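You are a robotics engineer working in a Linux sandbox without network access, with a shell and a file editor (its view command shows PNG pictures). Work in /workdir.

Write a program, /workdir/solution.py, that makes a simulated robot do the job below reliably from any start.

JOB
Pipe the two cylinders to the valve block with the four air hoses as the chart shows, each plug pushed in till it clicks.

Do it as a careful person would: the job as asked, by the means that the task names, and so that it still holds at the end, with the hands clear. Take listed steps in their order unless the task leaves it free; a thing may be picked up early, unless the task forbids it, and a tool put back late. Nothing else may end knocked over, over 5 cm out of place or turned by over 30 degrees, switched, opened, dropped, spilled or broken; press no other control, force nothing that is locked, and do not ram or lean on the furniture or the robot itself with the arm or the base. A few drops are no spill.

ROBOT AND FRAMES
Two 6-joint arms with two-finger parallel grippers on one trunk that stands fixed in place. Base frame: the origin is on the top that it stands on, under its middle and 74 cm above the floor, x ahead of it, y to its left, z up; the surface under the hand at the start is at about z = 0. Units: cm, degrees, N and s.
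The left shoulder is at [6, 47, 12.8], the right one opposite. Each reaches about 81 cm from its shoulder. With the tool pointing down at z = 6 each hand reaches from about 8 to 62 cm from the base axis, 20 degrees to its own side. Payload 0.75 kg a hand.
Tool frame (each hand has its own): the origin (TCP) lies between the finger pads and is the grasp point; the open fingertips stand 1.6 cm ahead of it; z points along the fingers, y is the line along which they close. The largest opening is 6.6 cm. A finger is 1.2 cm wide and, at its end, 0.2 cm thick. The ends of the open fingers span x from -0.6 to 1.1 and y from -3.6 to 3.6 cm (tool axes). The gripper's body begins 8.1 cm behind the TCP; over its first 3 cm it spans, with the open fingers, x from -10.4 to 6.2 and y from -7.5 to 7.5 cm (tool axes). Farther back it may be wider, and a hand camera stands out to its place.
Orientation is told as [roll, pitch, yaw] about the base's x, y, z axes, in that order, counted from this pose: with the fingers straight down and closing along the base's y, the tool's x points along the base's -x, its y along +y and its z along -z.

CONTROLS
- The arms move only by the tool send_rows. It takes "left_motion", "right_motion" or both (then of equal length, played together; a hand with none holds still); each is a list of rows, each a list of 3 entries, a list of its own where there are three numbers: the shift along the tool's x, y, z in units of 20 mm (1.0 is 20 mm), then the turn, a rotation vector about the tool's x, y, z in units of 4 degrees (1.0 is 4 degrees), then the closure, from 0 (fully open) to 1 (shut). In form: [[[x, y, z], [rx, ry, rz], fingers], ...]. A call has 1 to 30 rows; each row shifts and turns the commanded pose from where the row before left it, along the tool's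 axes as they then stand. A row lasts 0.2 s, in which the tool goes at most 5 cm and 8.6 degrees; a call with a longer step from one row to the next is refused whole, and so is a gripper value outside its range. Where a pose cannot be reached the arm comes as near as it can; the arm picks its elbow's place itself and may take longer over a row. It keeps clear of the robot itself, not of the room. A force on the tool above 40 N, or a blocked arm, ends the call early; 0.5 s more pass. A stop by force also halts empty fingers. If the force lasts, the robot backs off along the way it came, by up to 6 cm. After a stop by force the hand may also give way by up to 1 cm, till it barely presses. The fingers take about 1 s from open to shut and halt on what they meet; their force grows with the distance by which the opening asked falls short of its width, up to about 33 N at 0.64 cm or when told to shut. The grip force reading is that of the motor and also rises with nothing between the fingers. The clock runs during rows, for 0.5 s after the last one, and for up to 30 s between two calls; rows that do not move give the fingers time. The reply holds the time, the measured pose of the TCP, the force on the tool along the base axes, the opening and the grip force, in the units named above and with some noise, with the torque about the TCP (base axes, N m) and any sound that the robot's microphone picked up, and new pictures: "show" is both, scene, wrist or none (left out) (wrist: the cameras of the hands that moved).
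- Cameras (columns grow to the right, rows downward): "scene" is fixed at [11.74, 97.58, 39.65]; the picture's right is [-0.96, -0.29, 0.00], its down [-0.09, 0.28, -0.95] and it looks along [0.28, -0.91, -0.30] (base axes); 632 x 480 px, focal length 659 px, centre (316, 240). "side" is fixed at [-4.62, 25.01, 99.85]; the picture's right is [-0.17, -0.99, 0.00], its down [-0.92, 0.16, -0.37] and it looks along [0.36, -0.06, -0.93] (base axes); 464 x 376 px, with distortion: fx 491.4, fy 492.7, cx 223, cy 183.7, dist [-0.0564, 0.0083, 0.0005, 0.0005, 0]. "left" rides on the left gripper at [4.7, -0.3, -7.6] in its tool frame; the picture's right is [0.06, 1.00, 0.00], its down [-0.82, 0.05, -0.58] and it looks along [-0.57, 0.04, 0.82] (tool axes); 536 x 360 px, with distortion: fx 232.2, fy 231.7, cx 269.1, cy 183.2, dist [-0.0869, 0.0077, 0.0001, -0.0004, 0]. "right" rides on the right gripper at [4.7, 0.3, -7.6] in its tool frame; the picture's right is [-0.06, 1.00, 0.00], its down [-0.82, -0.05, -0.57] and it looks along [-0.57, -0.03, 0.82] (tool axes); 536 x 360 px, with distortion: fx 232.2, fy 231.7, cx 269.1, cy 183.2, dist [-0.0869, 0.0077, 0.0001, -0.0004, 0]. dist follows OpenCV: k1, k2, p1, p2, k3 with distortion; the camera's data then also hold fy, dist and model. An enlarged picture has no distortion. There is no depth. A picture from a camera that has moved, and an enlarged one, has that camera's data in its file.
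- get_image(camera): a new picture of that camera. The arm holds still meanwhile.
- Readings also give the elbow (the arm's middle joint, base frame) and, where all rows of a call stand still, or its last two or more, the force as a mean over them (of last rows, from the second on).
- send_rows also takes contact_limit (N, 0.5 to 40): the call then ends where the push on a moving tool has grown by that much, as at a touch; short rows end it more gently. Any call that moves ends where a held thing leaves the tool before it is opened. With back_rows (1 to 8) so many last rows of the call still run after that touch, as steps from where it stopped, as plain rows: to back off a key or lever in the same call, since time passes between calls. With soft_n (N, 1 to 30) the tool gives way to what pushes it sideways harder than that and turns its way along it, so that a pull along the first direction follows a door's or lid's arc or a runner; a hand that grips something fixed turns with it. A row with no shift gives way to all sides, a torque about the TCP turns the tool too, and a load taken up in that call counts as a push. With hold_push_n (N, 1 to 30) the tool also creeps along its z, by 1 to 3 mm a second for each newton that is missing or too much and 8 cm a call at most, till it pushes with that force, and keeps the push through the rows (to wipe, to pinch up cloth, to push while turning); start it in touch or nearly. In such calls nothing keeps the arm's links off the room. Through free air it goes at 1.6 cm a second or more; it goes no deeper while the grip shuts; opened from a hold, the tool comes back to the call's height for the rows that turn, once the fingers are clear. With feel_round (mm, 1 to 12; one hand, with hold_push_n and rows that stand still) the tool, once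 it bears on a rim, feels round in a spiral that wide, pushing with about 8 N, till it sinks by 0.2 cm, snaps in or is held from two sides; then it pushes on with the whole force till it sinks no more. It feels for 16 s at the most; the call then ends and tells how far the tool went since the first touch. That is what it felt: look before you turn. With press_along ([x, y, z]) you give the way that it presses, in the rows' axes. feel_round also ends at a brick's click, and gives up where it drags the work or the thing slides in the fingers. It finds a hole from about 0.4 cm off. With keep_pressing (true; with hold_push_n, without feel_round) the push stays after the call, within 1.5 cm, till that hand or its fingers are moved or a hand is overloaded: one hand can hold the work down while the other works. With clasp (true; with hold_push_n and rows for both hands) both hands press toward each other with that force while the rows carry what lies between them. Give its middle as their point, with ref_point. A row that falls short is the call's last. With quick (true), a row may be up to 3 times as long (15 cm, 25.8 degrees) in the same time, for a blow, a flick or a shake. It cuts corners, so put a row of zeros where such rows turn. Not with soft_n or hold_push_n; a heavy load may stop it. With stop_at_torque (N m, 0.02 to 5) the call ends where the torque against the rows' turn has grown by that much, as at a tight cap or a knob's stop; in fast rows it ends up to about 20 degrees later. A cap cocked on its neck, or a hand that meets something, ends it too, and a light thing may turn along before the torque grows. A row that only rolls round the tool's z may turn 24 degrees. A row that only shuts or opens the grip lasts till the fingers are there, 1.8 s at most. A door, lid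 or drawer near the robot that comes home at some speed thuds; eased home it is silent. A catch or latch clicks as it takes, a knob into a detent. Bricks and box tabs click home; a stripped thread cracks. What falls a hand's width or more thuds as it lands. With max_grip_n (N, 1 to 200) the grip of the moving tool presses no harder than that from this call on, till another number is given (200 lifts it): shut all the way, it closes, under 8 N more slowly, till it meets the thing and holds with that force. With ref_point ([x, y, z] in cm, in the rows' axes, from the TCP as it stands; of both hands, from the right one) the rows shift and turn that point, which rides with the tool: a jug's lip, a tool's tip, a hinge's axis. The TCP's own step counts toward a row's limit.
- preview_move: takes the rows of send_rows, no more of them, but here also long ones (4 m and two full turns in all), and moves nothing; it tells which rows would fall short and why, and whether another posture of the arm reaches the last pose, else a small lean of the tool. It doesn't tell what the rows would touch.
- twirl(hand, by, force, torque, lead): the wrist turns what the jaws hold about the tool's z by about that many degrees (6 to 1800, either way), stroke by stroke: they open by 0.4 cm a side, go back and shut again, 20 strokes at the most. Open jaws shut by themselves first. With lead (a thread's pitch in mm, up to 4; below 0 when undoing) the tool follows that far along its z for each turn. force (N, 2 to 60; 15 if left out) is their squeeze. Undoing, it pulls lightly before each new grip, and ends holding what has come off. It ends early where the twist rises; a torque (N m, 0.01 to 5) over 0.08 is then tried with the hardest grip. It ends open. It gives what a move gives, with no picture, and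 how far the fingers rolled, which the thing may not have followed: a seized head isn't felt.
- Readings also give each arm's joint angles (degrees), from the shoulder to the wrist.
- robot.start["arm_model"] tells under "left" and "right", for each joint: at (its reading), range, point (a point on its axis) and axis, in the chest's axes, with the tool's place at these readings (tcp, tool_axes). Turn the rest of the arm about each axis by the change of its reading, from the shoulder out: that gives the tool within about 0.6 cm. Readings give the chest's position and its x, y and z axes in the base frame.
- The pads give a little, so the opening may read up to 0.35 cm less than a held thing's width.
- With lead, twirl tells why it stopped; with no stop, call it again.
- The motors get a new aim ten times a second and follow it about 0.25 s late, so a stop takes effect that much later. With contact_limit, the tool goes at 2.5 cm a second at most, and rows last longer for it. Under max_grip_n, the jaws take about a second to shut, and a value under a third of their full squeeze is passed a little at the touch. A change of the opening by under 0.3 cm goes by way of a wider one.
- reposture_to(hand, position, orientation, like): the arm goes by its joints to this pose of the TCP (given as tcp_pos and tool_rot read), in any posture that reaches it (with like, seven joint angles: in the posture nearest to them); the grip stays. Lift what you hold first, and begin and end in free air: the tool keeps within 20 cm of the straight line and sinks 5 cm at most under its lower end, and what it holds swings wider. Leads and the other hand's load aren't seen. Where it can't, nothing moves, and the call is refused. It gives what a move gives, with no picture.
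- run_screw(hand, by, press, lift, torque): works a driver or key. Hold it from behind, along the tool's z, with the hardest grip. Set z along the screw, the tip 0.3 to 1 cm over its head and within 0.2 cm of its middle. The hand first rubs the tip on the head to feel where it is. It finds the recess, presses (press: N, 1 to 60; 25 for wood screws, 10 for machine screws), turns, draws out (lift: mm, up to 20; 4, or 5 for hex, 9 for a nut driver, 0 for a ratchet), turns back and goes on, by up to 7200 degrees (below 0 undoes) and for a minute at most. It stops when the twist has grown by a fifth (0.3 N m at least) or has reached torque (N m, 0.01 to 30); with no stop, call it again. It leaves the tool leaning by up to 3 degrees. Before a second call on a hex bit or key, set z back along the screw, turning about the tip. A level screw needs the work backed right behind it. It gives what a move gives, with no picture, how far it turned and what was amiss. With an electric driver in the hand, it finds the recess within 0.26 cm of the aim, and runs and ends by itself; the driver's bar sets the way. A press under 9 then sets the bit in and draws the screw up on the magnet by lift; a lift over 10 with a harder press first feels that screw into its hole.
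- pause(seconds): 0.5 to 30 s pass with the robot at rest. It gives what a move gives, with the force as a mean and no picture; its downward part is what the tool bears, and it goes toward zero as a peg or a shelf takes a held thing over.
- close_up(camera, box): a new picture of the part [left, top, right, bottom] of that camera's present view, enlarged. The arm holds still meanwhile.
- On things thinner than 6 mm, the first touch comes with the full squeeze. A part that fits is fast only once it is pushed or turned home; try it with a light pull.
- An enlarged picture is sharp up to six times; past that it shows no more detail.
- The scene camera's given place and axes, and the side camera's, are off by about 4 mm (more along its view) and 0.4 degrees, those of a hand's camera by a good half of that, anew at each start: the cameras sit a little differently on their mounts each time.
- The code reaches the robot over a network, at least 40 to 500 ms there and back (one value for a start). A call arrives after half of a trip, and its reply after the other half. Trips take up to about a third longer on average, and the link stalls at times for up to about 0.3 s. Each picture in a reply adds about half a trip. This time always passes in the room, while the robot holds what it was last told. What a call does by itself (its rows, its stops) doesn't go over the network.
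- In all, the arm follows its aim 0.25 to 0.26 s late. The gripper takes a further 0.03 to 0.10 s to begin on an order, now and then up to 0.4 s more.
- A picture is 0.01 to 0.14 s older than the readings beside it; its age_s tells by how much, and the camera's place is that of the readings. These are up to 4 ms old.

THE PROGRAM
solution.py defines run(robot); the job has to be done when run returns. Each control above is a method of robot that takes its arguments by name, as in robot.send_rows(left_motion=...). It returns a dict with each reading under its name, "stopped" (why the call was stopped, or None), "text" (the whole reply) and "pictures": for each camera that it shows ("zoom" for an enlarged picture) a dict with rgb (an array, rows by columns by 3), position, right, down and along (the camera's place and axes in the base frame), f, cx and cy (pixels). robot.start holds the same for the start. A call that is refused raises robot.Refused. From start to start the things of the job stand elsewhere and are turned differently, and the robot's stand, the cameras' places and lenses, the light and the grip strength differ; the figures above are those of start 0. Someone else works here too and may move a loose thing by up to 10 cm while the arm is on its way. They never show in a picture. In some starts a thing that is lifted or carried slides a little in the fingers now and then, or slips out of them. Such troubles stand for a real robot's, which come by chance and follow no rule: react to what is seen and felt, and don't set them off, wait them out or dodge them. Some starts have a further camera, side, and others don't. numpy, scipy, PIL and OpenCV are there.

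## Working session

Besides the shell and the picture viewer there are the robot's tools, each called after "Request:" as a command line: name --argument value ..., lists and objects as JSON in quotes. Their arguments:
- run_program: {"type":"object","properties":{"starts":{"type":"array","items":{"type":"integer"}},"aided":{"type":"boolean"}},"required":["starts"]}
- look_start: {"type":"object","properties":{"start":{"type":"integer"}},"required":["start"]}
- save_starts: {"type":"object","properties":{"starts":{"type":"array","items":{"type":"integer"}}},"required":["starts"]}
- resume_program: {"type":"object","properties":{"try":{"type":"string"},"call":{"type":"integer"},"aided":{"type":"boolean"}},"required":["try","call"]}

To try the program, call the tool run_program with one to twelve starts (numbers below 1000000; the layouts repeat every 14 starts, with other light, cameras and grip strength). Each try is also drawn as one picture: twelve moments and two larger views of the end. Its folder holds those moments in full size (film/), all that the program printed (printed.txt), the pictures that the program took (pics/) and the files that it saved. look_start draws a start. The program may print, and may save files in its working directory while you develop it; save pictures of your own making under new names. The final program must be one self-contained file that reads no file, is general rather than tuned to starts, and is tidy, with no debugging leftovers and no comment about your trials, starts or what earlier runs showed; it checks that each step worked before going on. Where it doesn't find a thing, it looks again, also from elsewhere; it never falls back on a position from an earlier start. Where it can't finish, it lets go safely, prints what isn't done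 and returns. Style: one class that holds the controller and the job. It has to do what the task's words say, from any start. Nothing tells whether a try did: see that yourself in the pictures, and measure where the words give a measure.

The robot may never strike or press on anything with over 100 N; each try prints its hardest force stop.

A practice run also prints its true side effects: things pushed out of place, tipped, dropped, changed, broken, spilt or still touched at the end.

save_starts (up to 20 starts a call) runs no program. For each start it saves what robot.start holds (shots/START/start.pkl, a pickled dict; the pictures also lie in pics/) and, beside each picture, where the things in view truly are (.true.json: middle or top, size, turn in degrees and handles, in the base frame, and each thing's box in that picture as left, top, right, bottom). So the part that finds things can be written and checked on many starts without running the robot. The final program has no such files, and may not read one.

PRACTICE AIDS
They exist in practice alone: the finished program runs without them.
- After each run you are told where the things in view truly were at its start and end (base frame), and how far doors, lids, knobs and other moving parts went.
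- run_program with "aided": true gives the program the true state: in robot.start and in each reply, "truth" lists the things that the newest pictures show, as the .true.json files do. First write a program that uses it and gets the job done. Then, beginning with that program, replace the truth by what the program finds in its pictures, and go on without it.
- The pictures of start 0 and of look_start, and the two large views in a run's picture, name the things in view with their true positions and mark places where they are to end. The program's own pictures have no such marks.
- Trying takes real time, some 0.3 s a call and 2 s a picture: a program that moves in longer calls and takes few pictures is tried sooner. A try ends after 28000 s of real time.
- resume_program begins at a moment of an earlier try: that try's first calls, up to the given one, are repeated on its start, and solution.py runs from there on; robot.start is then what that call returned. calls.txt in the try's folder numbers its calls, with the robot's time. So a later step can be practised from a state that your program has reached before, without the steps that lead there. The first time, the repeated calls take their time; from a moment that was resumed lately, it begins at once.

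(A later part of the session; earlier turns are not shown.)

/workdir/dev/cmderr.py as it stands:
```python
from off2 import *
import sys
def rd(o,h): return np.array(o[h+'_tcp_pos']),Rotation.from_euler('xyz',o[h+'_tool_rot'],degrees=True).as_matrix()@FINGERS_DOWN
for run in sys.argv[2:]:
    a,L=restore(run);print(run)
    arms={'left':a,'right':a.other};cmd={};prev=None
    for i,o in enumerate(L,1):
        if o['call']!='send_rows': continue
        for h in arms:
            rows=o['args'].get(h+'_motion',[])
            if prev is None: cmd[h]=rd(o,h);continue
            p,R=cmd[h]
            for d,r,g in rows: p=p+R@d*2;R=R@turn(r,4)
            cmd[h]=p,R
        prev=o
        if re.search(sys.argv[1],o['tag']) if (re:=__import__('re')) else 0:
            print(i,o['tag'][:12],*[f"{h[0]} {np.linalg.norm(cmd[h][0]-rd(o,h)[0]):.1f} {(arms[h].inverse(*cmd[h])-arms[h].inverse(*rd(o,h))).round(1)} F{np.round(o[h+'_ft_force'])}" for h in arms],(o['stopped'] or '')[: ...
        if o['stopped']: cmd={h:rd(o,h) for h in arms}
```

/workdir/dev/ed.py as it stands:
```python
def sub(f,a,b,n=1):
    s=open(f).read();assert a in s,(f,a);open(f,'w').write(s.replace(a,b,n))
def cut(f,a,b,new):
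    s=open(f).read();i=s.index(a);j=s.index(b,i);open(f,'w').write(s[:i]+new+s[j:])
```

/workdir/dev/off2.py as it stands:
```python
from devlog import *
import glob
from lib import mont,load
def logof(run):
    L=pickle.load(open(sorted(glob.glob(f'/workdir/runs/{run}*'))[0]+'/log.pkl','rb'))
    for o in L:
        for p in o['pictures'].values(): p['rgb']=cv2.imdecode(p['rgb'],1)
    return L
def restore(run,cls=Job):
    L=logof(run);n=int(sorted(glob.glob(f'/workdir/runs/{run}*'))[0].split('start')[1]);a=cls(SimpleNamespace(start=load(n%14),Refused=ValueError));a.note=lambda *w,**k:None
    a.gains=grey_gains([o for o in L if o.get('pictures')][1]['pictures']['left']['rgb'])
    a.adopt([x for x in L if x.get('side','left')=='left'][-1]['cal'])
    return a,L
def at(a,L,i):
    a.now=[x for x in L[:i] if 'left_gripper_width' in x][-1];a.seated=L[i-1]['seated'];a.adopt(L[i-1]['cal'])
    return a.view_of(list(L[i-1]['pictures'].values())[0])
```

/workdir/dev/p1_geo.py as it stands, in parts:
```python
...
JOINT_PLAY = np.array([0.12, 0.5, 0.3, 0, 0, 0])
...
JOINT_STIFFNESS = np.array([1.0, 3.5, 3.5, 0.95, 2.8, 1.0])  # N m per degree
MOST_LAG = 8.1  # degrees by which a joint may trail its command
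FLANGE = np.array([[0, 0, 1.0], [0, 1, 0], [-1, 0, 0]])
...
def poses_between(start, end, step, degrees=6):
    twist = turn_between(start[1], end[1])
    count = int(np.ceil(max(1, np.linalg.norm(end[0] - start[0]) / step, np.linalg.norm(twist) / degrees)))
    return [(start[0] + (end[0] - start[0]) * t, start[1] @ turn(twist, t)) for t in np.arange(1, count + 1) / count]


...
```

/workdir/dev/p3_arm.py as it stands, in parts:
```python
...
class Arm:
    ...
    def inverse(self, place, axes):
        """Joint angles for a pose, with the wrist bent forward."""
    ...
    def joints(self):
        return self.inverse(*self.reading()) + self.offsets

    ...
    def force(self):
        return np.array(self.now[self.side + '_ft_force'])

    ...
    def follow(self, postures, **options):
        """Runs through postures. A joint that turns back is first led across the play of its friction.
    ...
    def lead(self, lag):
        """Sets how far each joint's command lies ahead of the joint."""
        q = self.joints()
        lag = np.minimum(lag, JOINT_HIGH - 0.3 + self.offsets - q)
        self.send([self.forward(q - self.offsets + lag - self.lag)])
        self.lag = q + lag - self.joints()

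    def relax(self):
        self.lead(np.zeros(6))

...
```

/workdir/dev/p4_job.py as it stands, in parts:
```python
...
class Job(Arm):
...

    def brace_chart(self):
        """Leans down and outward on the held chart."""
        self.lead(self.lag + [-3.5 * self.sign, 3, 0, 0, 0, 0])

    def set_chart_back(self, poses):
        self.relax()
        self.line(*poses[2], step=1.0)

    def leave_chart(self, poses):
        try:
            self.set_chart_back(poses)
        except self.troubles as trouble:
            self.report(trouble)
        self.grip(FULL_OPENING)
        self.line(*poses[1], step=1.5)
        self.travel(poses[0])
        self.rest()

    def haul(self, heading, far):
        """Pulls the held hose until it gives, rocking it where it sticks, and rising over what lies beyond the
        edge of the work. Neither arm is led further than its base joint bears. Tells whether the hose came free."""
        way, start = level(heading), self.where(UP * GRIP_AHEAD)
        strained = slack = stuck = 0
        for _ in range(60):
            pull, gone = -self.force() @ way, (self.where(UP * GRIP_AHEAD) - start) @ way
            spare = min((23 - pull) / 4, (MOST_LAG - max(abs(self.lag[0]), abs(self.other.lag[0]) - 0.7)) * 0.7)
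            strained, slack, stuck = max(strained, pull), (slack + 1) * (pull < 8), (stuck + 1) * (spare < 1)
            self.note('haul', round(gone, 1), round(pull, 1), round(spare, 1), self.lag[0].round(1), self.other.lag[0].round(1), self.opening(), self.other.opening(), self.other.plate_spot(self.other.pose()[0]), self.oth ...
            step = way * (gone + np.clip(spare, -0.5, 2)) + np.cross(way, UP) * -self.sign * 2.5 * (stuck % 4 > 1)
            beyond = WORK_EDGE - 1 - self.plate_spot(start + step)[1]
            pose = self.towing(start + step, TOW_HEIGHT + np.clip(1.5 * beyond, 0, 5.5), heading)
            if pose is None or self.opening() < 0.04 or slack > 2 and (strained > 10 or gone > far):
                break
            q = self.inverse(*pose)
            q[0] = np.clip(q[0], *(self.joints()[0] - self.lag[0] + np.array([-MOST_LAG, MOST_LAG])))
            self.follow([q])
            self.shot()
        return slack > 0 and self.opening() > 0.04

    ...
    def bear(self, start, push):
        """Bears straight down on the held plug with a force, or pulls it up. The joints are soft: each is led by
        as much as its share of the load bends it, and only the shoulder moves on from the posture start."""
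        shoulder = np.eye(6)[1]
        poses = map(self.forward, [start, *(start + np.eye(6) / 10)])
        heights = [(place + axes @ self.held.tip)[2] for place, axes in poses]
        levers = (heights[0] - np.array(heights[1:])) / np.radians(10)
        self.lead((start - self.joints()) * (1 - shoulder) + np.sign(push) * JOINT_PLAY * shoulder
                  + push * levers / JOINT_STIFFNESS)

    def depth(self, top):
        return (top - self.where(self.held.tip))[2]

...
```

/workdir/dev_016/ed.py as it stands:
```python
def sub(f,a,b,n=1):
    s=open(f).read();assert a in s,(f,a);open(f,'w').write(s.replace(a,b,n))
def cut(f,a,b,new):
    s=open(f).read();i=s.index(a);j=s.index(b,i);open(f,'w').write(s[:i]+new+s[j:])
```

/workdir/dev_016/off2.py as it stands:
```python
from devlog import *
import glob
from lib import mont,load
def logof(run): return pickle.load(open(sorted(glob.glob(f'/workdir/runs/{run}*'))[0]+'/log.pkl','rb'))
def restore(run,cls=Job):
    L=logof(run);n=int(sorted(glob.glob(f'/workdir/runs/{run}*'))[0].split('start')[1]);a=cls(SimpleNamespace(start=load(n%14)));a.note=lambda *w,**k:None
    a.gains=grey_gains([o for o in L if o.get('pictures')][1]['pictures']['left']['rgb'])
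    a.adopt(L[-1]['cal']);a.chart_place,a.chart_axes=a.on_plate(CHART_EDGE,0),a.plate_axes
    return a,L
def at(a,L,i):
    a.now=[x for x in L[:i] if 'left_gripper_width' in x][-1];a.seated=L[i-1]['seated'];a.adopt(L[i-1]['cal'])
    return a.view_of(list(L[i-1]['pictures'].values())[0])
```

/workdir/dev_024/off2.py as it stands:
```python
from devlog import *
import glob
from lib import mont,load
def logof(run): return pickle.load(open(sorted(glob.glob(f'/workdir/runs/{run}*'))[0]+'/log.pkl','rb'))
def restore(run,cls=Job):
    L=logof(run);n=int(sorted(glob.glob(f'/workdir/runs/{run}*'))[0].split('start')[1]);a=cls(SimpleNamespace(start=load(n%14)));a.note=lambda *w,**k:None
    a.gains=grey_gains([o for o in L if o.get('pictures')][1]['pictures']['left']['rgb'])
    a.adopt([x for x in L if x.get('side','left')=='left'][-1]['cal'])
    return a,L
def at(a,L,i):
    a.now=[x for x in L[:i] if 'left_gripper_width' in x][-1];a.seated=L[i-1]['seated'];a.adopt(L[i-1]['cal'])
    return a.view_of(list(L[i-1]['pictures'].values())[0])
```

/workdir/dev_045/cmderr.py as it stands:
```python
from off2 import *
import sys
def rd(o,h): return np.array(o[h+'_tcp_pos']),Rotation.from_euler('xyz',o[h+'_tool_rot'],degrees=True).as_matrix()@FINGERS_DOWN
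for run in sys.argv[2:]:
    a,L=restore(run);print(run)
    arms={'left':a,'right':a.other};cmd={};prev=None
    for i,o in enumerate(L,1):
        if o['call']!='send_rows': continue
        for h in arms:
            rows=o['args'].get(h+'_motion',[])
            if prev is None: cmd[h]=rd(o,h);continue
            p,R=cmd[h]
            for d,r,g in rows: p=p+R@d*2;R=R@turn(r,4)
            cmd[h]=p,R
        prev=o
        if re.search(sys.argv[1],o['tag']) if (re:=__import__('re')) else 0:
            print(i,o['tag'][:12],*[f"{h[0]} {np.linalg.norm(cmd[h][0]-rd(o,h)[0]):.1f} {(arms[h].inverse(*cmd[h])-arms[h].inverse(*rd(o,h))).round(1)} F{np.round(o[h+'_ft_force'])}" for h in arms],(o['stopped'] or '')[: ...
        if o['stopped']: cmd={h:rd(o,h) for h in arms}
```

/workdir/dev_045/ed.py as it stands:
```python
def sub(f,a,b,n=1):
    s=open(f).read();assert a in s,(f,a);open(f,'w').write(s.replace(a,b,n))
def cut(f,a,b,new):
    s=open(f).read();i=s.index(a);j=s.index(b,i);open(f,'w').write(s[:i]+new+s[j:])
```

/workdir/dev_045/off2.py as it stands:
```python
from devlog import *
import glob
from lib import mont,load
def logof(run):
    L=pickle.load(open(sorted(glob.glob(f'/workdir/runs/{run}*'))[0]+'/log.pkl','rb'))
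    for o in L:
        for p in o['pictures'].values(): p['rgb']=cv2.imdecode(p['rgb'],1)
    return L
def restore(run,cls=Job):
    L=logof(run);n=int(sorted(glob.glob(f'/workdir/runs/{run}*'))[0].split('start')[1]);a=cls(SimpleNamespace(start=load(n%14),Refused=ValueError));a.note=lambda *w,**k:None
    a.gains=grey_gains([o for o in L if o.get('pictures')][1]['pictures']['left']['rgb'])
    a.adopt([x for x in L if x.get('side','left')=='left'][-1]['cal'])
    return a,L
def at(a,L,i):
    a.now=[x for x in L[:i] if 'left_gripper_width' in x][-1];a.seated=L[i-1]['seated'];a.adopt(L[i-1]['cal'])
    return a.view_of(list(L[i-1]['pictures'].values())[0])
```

```bash
cd /workdir/dev; python cmderr.py 'haul|lead|chart' 046_start24 | cut -c1-200 | grep -B2 -A8 stopped | head -50; python - <<'EOF'
from off2 import *
a,L=restore('046_start52')
for i,o in enumerate(L,1):
    if 68<=i<=78 and o['call']=='send_rows': print(i,o['tag'],o['stopped'],[l for l in o['text'].split('\n') if not l.startswith(('left_j','right_j','chest','left_el','right_el','left_wr','right_wr','left_gripper_f','right_gripper_f'))])
EOF
```

```text
69 haul<work_lo l 5.1 [-6.5  0.   0.6 -2.8  1.4  0.3] F[ 11. -18.  -2.] r 9.6 [ 7.6  1.4  0.5  1.8 -1.   1.6] F[-6. 11. 16.] 
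70 haul<work_lo l 5.2 [-6.5  0.4 -0.3 -2.2  1.5  0. ] F[  0. -17.  -1.] r 9.7 [ 7.6  1.4  0.5  1.9 -1.   1.6] F[-3. 15. 15.] 
71 haul<work_lo l 5.6 [-7.2  0.2  0.  -2.3  1.  -0.1] F[-0.  0.  0.] r 9.9 [ 7.8  1.4  0.4  1.8 -0.9  1.8] F[-1. -1. -0.] stopped in row 1 (right hand): the arm was blocked
72 lead<relax l 0.0 [ 0.   0.1 -0.1 -0.1  0.1  0.1] F[-1. -1.  0.] r 0.0 [ 0.   0.  -0.   0.   0.   0.1] F[-1. -0. -1.] 
74 lead<relax l 0.5 [ 0.4  0.7 -0.8  0.2  0.2  0.4] F[-4.  1. -0.] r 0.0 [ 0. -0.  0.  0. -0.  0.] F[-1. -1. -1.] 
75 set_chart_ba l 0.5 [ 0.4  0.6 -0.7  0.2  0.2  0.4] F[-4.  0.  1.] r 1.5 [ 1.2 -0.5  0.3  1.3 -0.8  1.5] F[0. 2. 3.] 
76 lead<brace_c l 0.4 [ 0.4  0.6 -0.7  0.2  0.2  0.4] F[-3.  2. -0.] r 6.1 [ 4.1  1.9  0.8  1.4 -1.4  1. ] F[-16.  -3.  15.] 
77 haul<work_lo l 0.4 [ 0.2 -0.8  0.3  0.1 -0.6  0. ] F[ 6. -1. -1.] r 6.1 [ 4.1  1.8  1.   1.3 -1.5  1.1] F[-16.  -3.  15.] 
79 haul<work_lo l 0.3 [ 0.1 -0.6  0.2  0.1 -0.5  0.1] F[ 5. -1. -2.] r 6.1 [ 4.1  1.7  1.2  1.3 -1.6  1.2] F[-15.  -2.  16.] 
80 haul<work_lo l 1.2 [-1.4 -0.7  0.4 -0.4  0.   0. ] F[ 7. -6. -2.] r 6.1 [ 4.1  1.7  1.2  1.3 -1.6  1.2] F[-14.  -3.  14.] 
81 haul<work_lo l 2.5 [-3.  -0.3  0.3 -1.2  0.4  0.1] F[ 8. -9. -2.] r 6.2 [ 4.2  1.8  1.1  1.4 -1.5  1.1] F[-11.   1.  14.] 
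--
90 haul<work_lo l 5.5 [-6.7 -1.   0.3 -2.8  0.7  0.1] F[  8. -19.  -4.] r 8.9 [ 6.7  1.5  1.5  1.6 -1.5  1.8] F[-8. 10. 12.] 
91 haul<work_lo l 5.7 [-6.9 -1.   0.4 -3.   0.7  0.3] F[ 10. -19.  -4.] r 9.2 [ 6.9  1.6  1.3  1.6 -1.4  1.8] F[-6. 12. 12.] 
92 haul<work_lo l 5.1 [-6.3 -1.2  1.2 -3.3  0.2  1. ] F[-2. -0.  0.] r 10.1 [ 7.7  1.5  1.5  1.6 -1.4  2. ] F[-1. -1. -1.] stopped in row 1 (right hand): the arm was blocked
93 lead<relax l 0.0 [-0.1  0.  -0.  -0.   0.  -0.1] F[ 0. -0.  0.] r 0.0 [ 0.  -0.   0.   0.   0.   0.1] F[-1.  0.  0.] 
95 lead<relax l 0.4 [-0.1  1.  -1.2  0.3  0.4 -0.3] F[-3.  1.  0.] r 0.0 [ 0.  0.  0. -0.  0.  0.] F[-2. -0.  1.] 
96 set_chart_ba l 0.4 [-0.1  0.9 -1.1  0.3  0.4 -0.3] F[-4.  0. -1.] r 1.5 [ 1.2 -0.6  0.4  1.2 -0.7  1.7] F[ 6.  4. -0.] 
97 lead<brace_c l 0.4 [-0.1  0.9 -1.1  0.3  0.4 -0.3] F[-4.  0.  1.] r 6.3 [ 4.2  1.7  1.3  1.  -1.2  1.5] F[-13.   0.  15.] 
98 haul<work_lo l 0.5 [-0.3 -0.7  0.  -0.1 -0.4 -0.7] F[ 5.  0. -2.] r 6.3 [ 4.2  1.7  1.3  1.1 -1.2  1.4] F[-12.  -1.  14.] 
100 haul<work_lo l 0.4 [-0.3 -0.6 -0.   0.2 -0.4 -0.6] F[ 5.  1. -2.] r 6.3 [ 4.3  1.8  1.1  1.2 -1.1  1.3] F[-12.   2.  14.] 
101 haul<work_lo l 0.6 [-0.7 -0.6  0.  -0.1  0.1 -0.6] F[ 6. -1. -1.] r 6.3 [ 4.2  1.7  1.3  1.2 -1.2  1.4] F[-10.  -0.  14.] 
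102 haul<work_lo l 2.3 [-2.8 -0.7  0.1 -0.9  0.7 -0.6] F[ 9. -8. -2.] r 6.3 [ 4.2  1.7  1.3  1.2 -1.2  1.4] F[-11.   0.  14.] 
--
111 haul<work_lo l 5.6 [-6.9  0.4 -0.4 -2.8  0.7  0.2] F[  2. -21.  -1.] r 9.3 [ 7.   1.5  1.6  1.4 -1.3  2. ] F[-7. 12. 11.] 
112 haul<work_lo l 5.8 [-7.2  0.4  0.1 -2.8  0.6  0.1] F[  5. -20.   0.] r 9.3 [ 7.   1.5  1.6  1.4 -1.3  2. ] F[-6. 13. 11.] 
113 haul<work_lo l 5.2 [-6.6 -0.9  0.7 -2.6  0.8  0. ] F[-0.  0.  0.] r 10.4 [ 7.9  1.5  1.5  1.5 -1.3  2.2] F[-2. -1. -0.] stopped in row 1 (right hand): the arm was blocked
114 lead<relax l 0.0 [-0. -0.  0. -0. -0. -0.] F[-1.  0.  0.] r 0.0 [ 0.  0. -0.  0.  0. -0.] F[-1.  1. -1.] 
116 lead<relax l 0.2 [ 0.2 -0.3  0.3  0.1  0.1  0.3] F[-4. -0.  1.] r 0.0 [-0.  -0.   0.  -0.  -0.  -0.1] F[-2. -0. -1.] 
117 set_chart_ba l 0.2 [ 0.2 -0.4  0.3  0.1  0.   0.3] F[-3.  0.  1.] r 1.2 [ 1.  -0.3  0.   1.3 -0.7  1.4] F[2. 2. 2.] 
118 lead<relax l 0.2 [ 0.2 -0.4  0.3  0.1  0.   0.3] F[-3.  0.  1.] r 1.2 [ 0.8  0.2 -0.2  1.1 -0.6  1.3] F[-4. -3.  4.] 
119 set_chart_ba l 0.2 [ 0.2 -0.4  0.4  0.1  0.   0.3] F[-3.  0.  0.] r 2.4 [ 1.5  0.7 -0.1  1.1 -1.1  3.2] F[-11.  -2.   6.] 
120 leave_chart< l 0.2 [ 0.2 -0.4  0.4  0.1 -0.   0.4] F[-2.  0.  1.] r 0.8 [-0.4  0.6 -0.2  0.2 -0.1  0. ] F[-4. -1.  2.] 
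121 leave_chart< l 0.2 [ 0.2 -0.4  0.4  0.1  0.1  0.3] F[-2. -1.  1.] r 1.3 [-0.4 -1.  -0.3  0.3  0.  -0.6] F[ 9.  2. -4.] 
122 leave_chart< l 0.3 [ 0.2 -0.4  0.4  0.1  0.   0.4] F[-1. -0.  0.] r 0.9 [-0.5 -0.6 -0.6  0.5 -0.4 -0.6] F[ 7.  3. -2.] 
68 haul<work_loose None ['time: 86.2', 'left_tcp_pos: [44.03, 55.33, 3.84]', 'left_tool_rot: [-6.0, 29.9, -80.1]', 'left_ft_force: [7.0, -19.7, -0.3]', 'left_gripper_width: 0.17', 'right_tcp_pos: [58.65, 0.19, 9.5]', 'right_tool_rot: [94.7, -57.0, -8.4]', 'right_ft_force: [-6.0, 12.5, 16.1]', 'right_gripper_width: 0.35', "left joints allow a turn about the tool's z of: [110.0, -230.0]"]
69 haul<work_loose None ['time: 87.0', 'left_tcp_pos: [41.7, 55.86, 3.9]', 'left_tool_rot: [-5.6, 30.2, -79.9]', 'left_ft_force: [12.2, -20.1, -3.4]', 'left_gripper_width: 0.18', 'right_tcp_pos: [58.36, 0.49, 9.52]', 'right_tool_rot: [94.7, -56.6, -8.0]', 'right_ft_force: [-6.0, 12.6, 16.4]', 'right_gripper_width: 0.36', "left joints allow a turn about the tool's z of: [110.0, -230.0]"]
70 haul<work_loose None ['time: 88.4', 'left_tcp_pos: [41.53, 55.88, 3.71]', 'left_tool_rot: [-6.1, 30.1, -80.8]', 'left_ft_force: [3.3, -0.4, -1.4]', 'left_gripper_width: 0.18', 'right_tcp_pos: [57.91, 0.92, 9.52]', 'right_tool_rot: [94.5, -56.5, -7.3]', 'right_ft_force: [0.3, 0.0, -1.0]', 'right_gripper_width: 0.32', "left joints allow a turn about the tool's z of: [110.0, -230.0]"]
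72 haul<work_loose None ['time: 89.5', 'left_tcp_pos: [43.69, 56.76, 3.66]', 'left_tool_rot: [-5.7, 29.6, -80.6]', 'left_ft_force: [-3.8, -1.6, 0.6]', 'left_gripper_width: 0.18', 'right_tcp_pos: [57.91, 0.93, 9.52]', 'right_tool_rot: [94.5, -56.4, -7.3]', 'right_ft_force: [0.4, 1.8, -0.3]', 'right_gripper_width: 0.32', "left joints allow a turn about the tool's z of: [110.0, -240.0]"]
73 haul<work_loose None ['time: 90.3', 'left_tcp_pos: [44.05, 57.29, 3.9]', 'left_tool_rot: [-5.4, 29.5, -80.1]', 'left_ft_force: [-3.8, -2.5, -0.3]', 'left_gripper_width: 0.18', 'right_tcp_pos: [57.66, 1.22, 9.51]', 'right_tool_rot: [94.5, -56.4, -7.0]', 'right_ft_force: [-0.3, 2.2, 0.3]', 'right_gripper_width: 0.29', "left joints allow a turn about the tool's z of: [110.0, -240.0]"]
74 lead<relax None ['time: 91.4', 'left_tcp_pos: [45.9, 52.56, 4.19]', 'left_tool_rot: [-3.5, 27.2, -84.5]', 'left_ft_force: [-4.2, 1.1, 1.1]', 'left_gripper_width: 0.17', 'right_tcp_pos: [57.66, 1.21, 9.51]', 'right_tool_rot: [94.5, -56.4, -7.0]', 'right_ft_force: [-0.5, 1.1, 0.4]', 'right_gripper_width: 0.29', "left joints allow a turn about the tool's z of: [100.0, -240.0]"]
75 tow<draw_out None ['time: 95.5', 'left_tcp_pos: [39.05, 45.38, 38.68]', 'left_tool_rot: [-3.1, -5.6, -18.3]', 'left_ft_force: [2.3, -0.2, -2.7]', 'left_gripper_width: 0.19', 'right_tcp_pos: [57.51, 1.35, 10.11]', 'right_tool_rot: [96.5, -56.3, -8.4]', 'right_ft_force: [0.1, 2.0, 3.5]', 'right_gripper_width: 0.35', "left joints allow a turn about the tool's z of: [160.0, -190.0]"]
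76 lead<relax None ['time: 96.8', 'left_tcp_pos: [39.01, 45.41, 39.08]', 'left_tool_rot: [-2.9, -6.3, -18.2]', 'left_ft_force: [1.5, -0.3, -2.1]', 'left_gripper_width: 0.19', 'right_tcp_pos: [50.56, 7.96, 11.88]', 'right_tool_rot: [99.4, -55.0, -2.1]', 'right_ft_force: [0.3, -0.1, -4.6]', 'right_gripper_width: 0.25', "right joints allow a turn about the tool's z of: [250.0, -90.0]"]
77 set_chart_back<leave_chart None ['time: 100.6', 'left_tcp_pos: [38.98, 45.41, 39.15]', 'left_tool_rot: [-2.9, -6.5, -18.2]', 'left_ft_force: [0.7, 0.1, -1.8]', 'left_gripper_width: 0.19', 'right_tcp_pos: [61.05, -2.89, 11.68]', 'right_tool_rot: [95.3, -58.1, -12.4]', 'right_ft_force: [-13.0, -6.0, 2.1]', 'right_gripper_width: 0.31', "right joints allow a turn about the tool's z of: [260.0, -90.0]"]
78 leave_chart<draw_out None ['time: 103.1', 'left_tcp_pos: [38.96, 45.42, 39.2]', 'left_tool_rot: [-2.9, -6.6, -18.2]', 'left_ft_force: [1.1, -0.6, -1.2]', 'left_mean force: [1.16, -0.29, -1.11]', 'left_gripper_width: 0.19', 'right_tcp_pos: [61.02, -2.87, 11.64]', 'right_tool_rot: [94.9, -57.4, -11.9]', 'right_ft_force: [-2.7, -0.8, 1.4]', 'right_mean force: [-2.89, -1.61, 0.49]', 'right_gripper_width: 6.55', "right joints allow a turn about the tool's z of: [260.0, -90.0]"]
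```

```bash
cd /workdir/dev; cat > /tmp/e3.py <<'EOF'
from ed import *
J,A,G='p4_job.py','p3_arm.py','p1_geo.py'
sub(A,'''    def relax(self):''','''    def bend(self, q, point, push):
        """By how much each of the soft joints gives when a point of the tool bears down with a force."""
        heights = [(place + axes @ point)[2] for place, axes in map(self.forward, [q, *(q + np.eye(6) / 10)])]
        return push * (heights[0] - np.array(heights[1:])) / np.radians(10) / JOINT_STIFFNESS

    def relax(self):''')
cut(J,"        poses = map(self.forward, [start,","    def depth(self",'''        self.lead((start - self.joints()) * (1 - shoulder) + np.sign(push) * JOINT_PLAY * shoulder
                  + self.bend(start, self.held.tip, push))

''')
sub(J,'''or pulls it up. The joints are soft: each is led by
        as much as its share of the load bends it, and only the shoulder moves on from the posture start."""''','''or pulls it up. Each joint is led by as much as
        the load bends it, and only the shoulder moves on from the posture start."""''')
cut(J,"    def brace_chart(self):","    def leave_chart(",'''    def brace_chart(self):
        """Holds the chart down, so that the table takes a share of the pull, and leans outward on it."""
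        self.lead(self.bend(self.joints(), np.zeros(3), 18) + [-3.5 * self.sign, 0, 0, 0, 0, 0])

    def set_chart_back(self, poses):
        """The board creeps backward in the fingers under load, so the hand stops short of where it took it."""
        self.relax()
        for pose in poses_between(self.pose(), (poses[2][0] - [1.5, 0, 0], poses[2][1]), 2):
            self.follow([self.inverse(*pose)])

''')
sub(J,'''            spare = min((23 - pull) / 4, (MOST_LAG - max(abs(self.lag[0]), abs(self.other.lag[0]) - 0.7)) * 0.7)
''','''            if pull < 8 and abs(self.lag[0]) > 4.5:
                self.lag = self.other.lag = np.zeros(6)
                raise RuntimeError('the arms have given way')
            spare = min((23 - pull) / 4, MOST_LAG - abs(self.lag[0]), (MOST_LAG - 0.7 - abs(self.other.lag[0])) * 2)
''')
sub(G,"MOST_LAG = 8.1 ","MOST_LAG = 7.5 ")
EOF
PYTHONPATH=. python /tmp/e3.py; python -c "import exp_free"; grep -n -A8 "def bear" p4_job.py
```

```text
633:    def bear(self, start, push):
634-        """Bears straight down on the held plug with a force, or pulls it up. Each joint is led by as much as
635-        the load bends it, and only the shoulder moves on from the posture start."""
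636-        shoulder = np.eye(6)[1]
637-        self.lead((start - self.joints()) * (1 - shoulder) + np.sign(push) * JOINT_PLAY * shoulder
638-                  + self.bend(start, self.held.tip, push))
639-
640-    def depth(self, top):
641-        return (top - self.where(self.held.tip))[2]
```

```bash
cd /workdir/dev; cat > /tmp/e4.py <<'EOF'
from ed import *
J='p4_job.py'
sub(J,'''            self.follow([self.inverse(*pose)])

''','''            self.follow([self.inverse(*pose)])
        self.relax()

''')
EOF
PYTHONPATH=. python /tmp/e4.py; python -c "import exp_free"; grep -n -A8 "def set_chart_back" p4_job.py
```

```text
201:    def set_chart_back(self, poses):
202-        """The board creeps backward in the fingers under load, so the hand stops short of where it took it."""
203-        self.relax()
204-        for pose in poses_between(self.pose(), (poses[2][0] - [1.5, 0, 0], poses[2][1]), 2):
205-            self.follow([self.inverse(*pose)])
206-        self.relax()
207-
208-    def leave_chart(self, poses):
209-        try:
```

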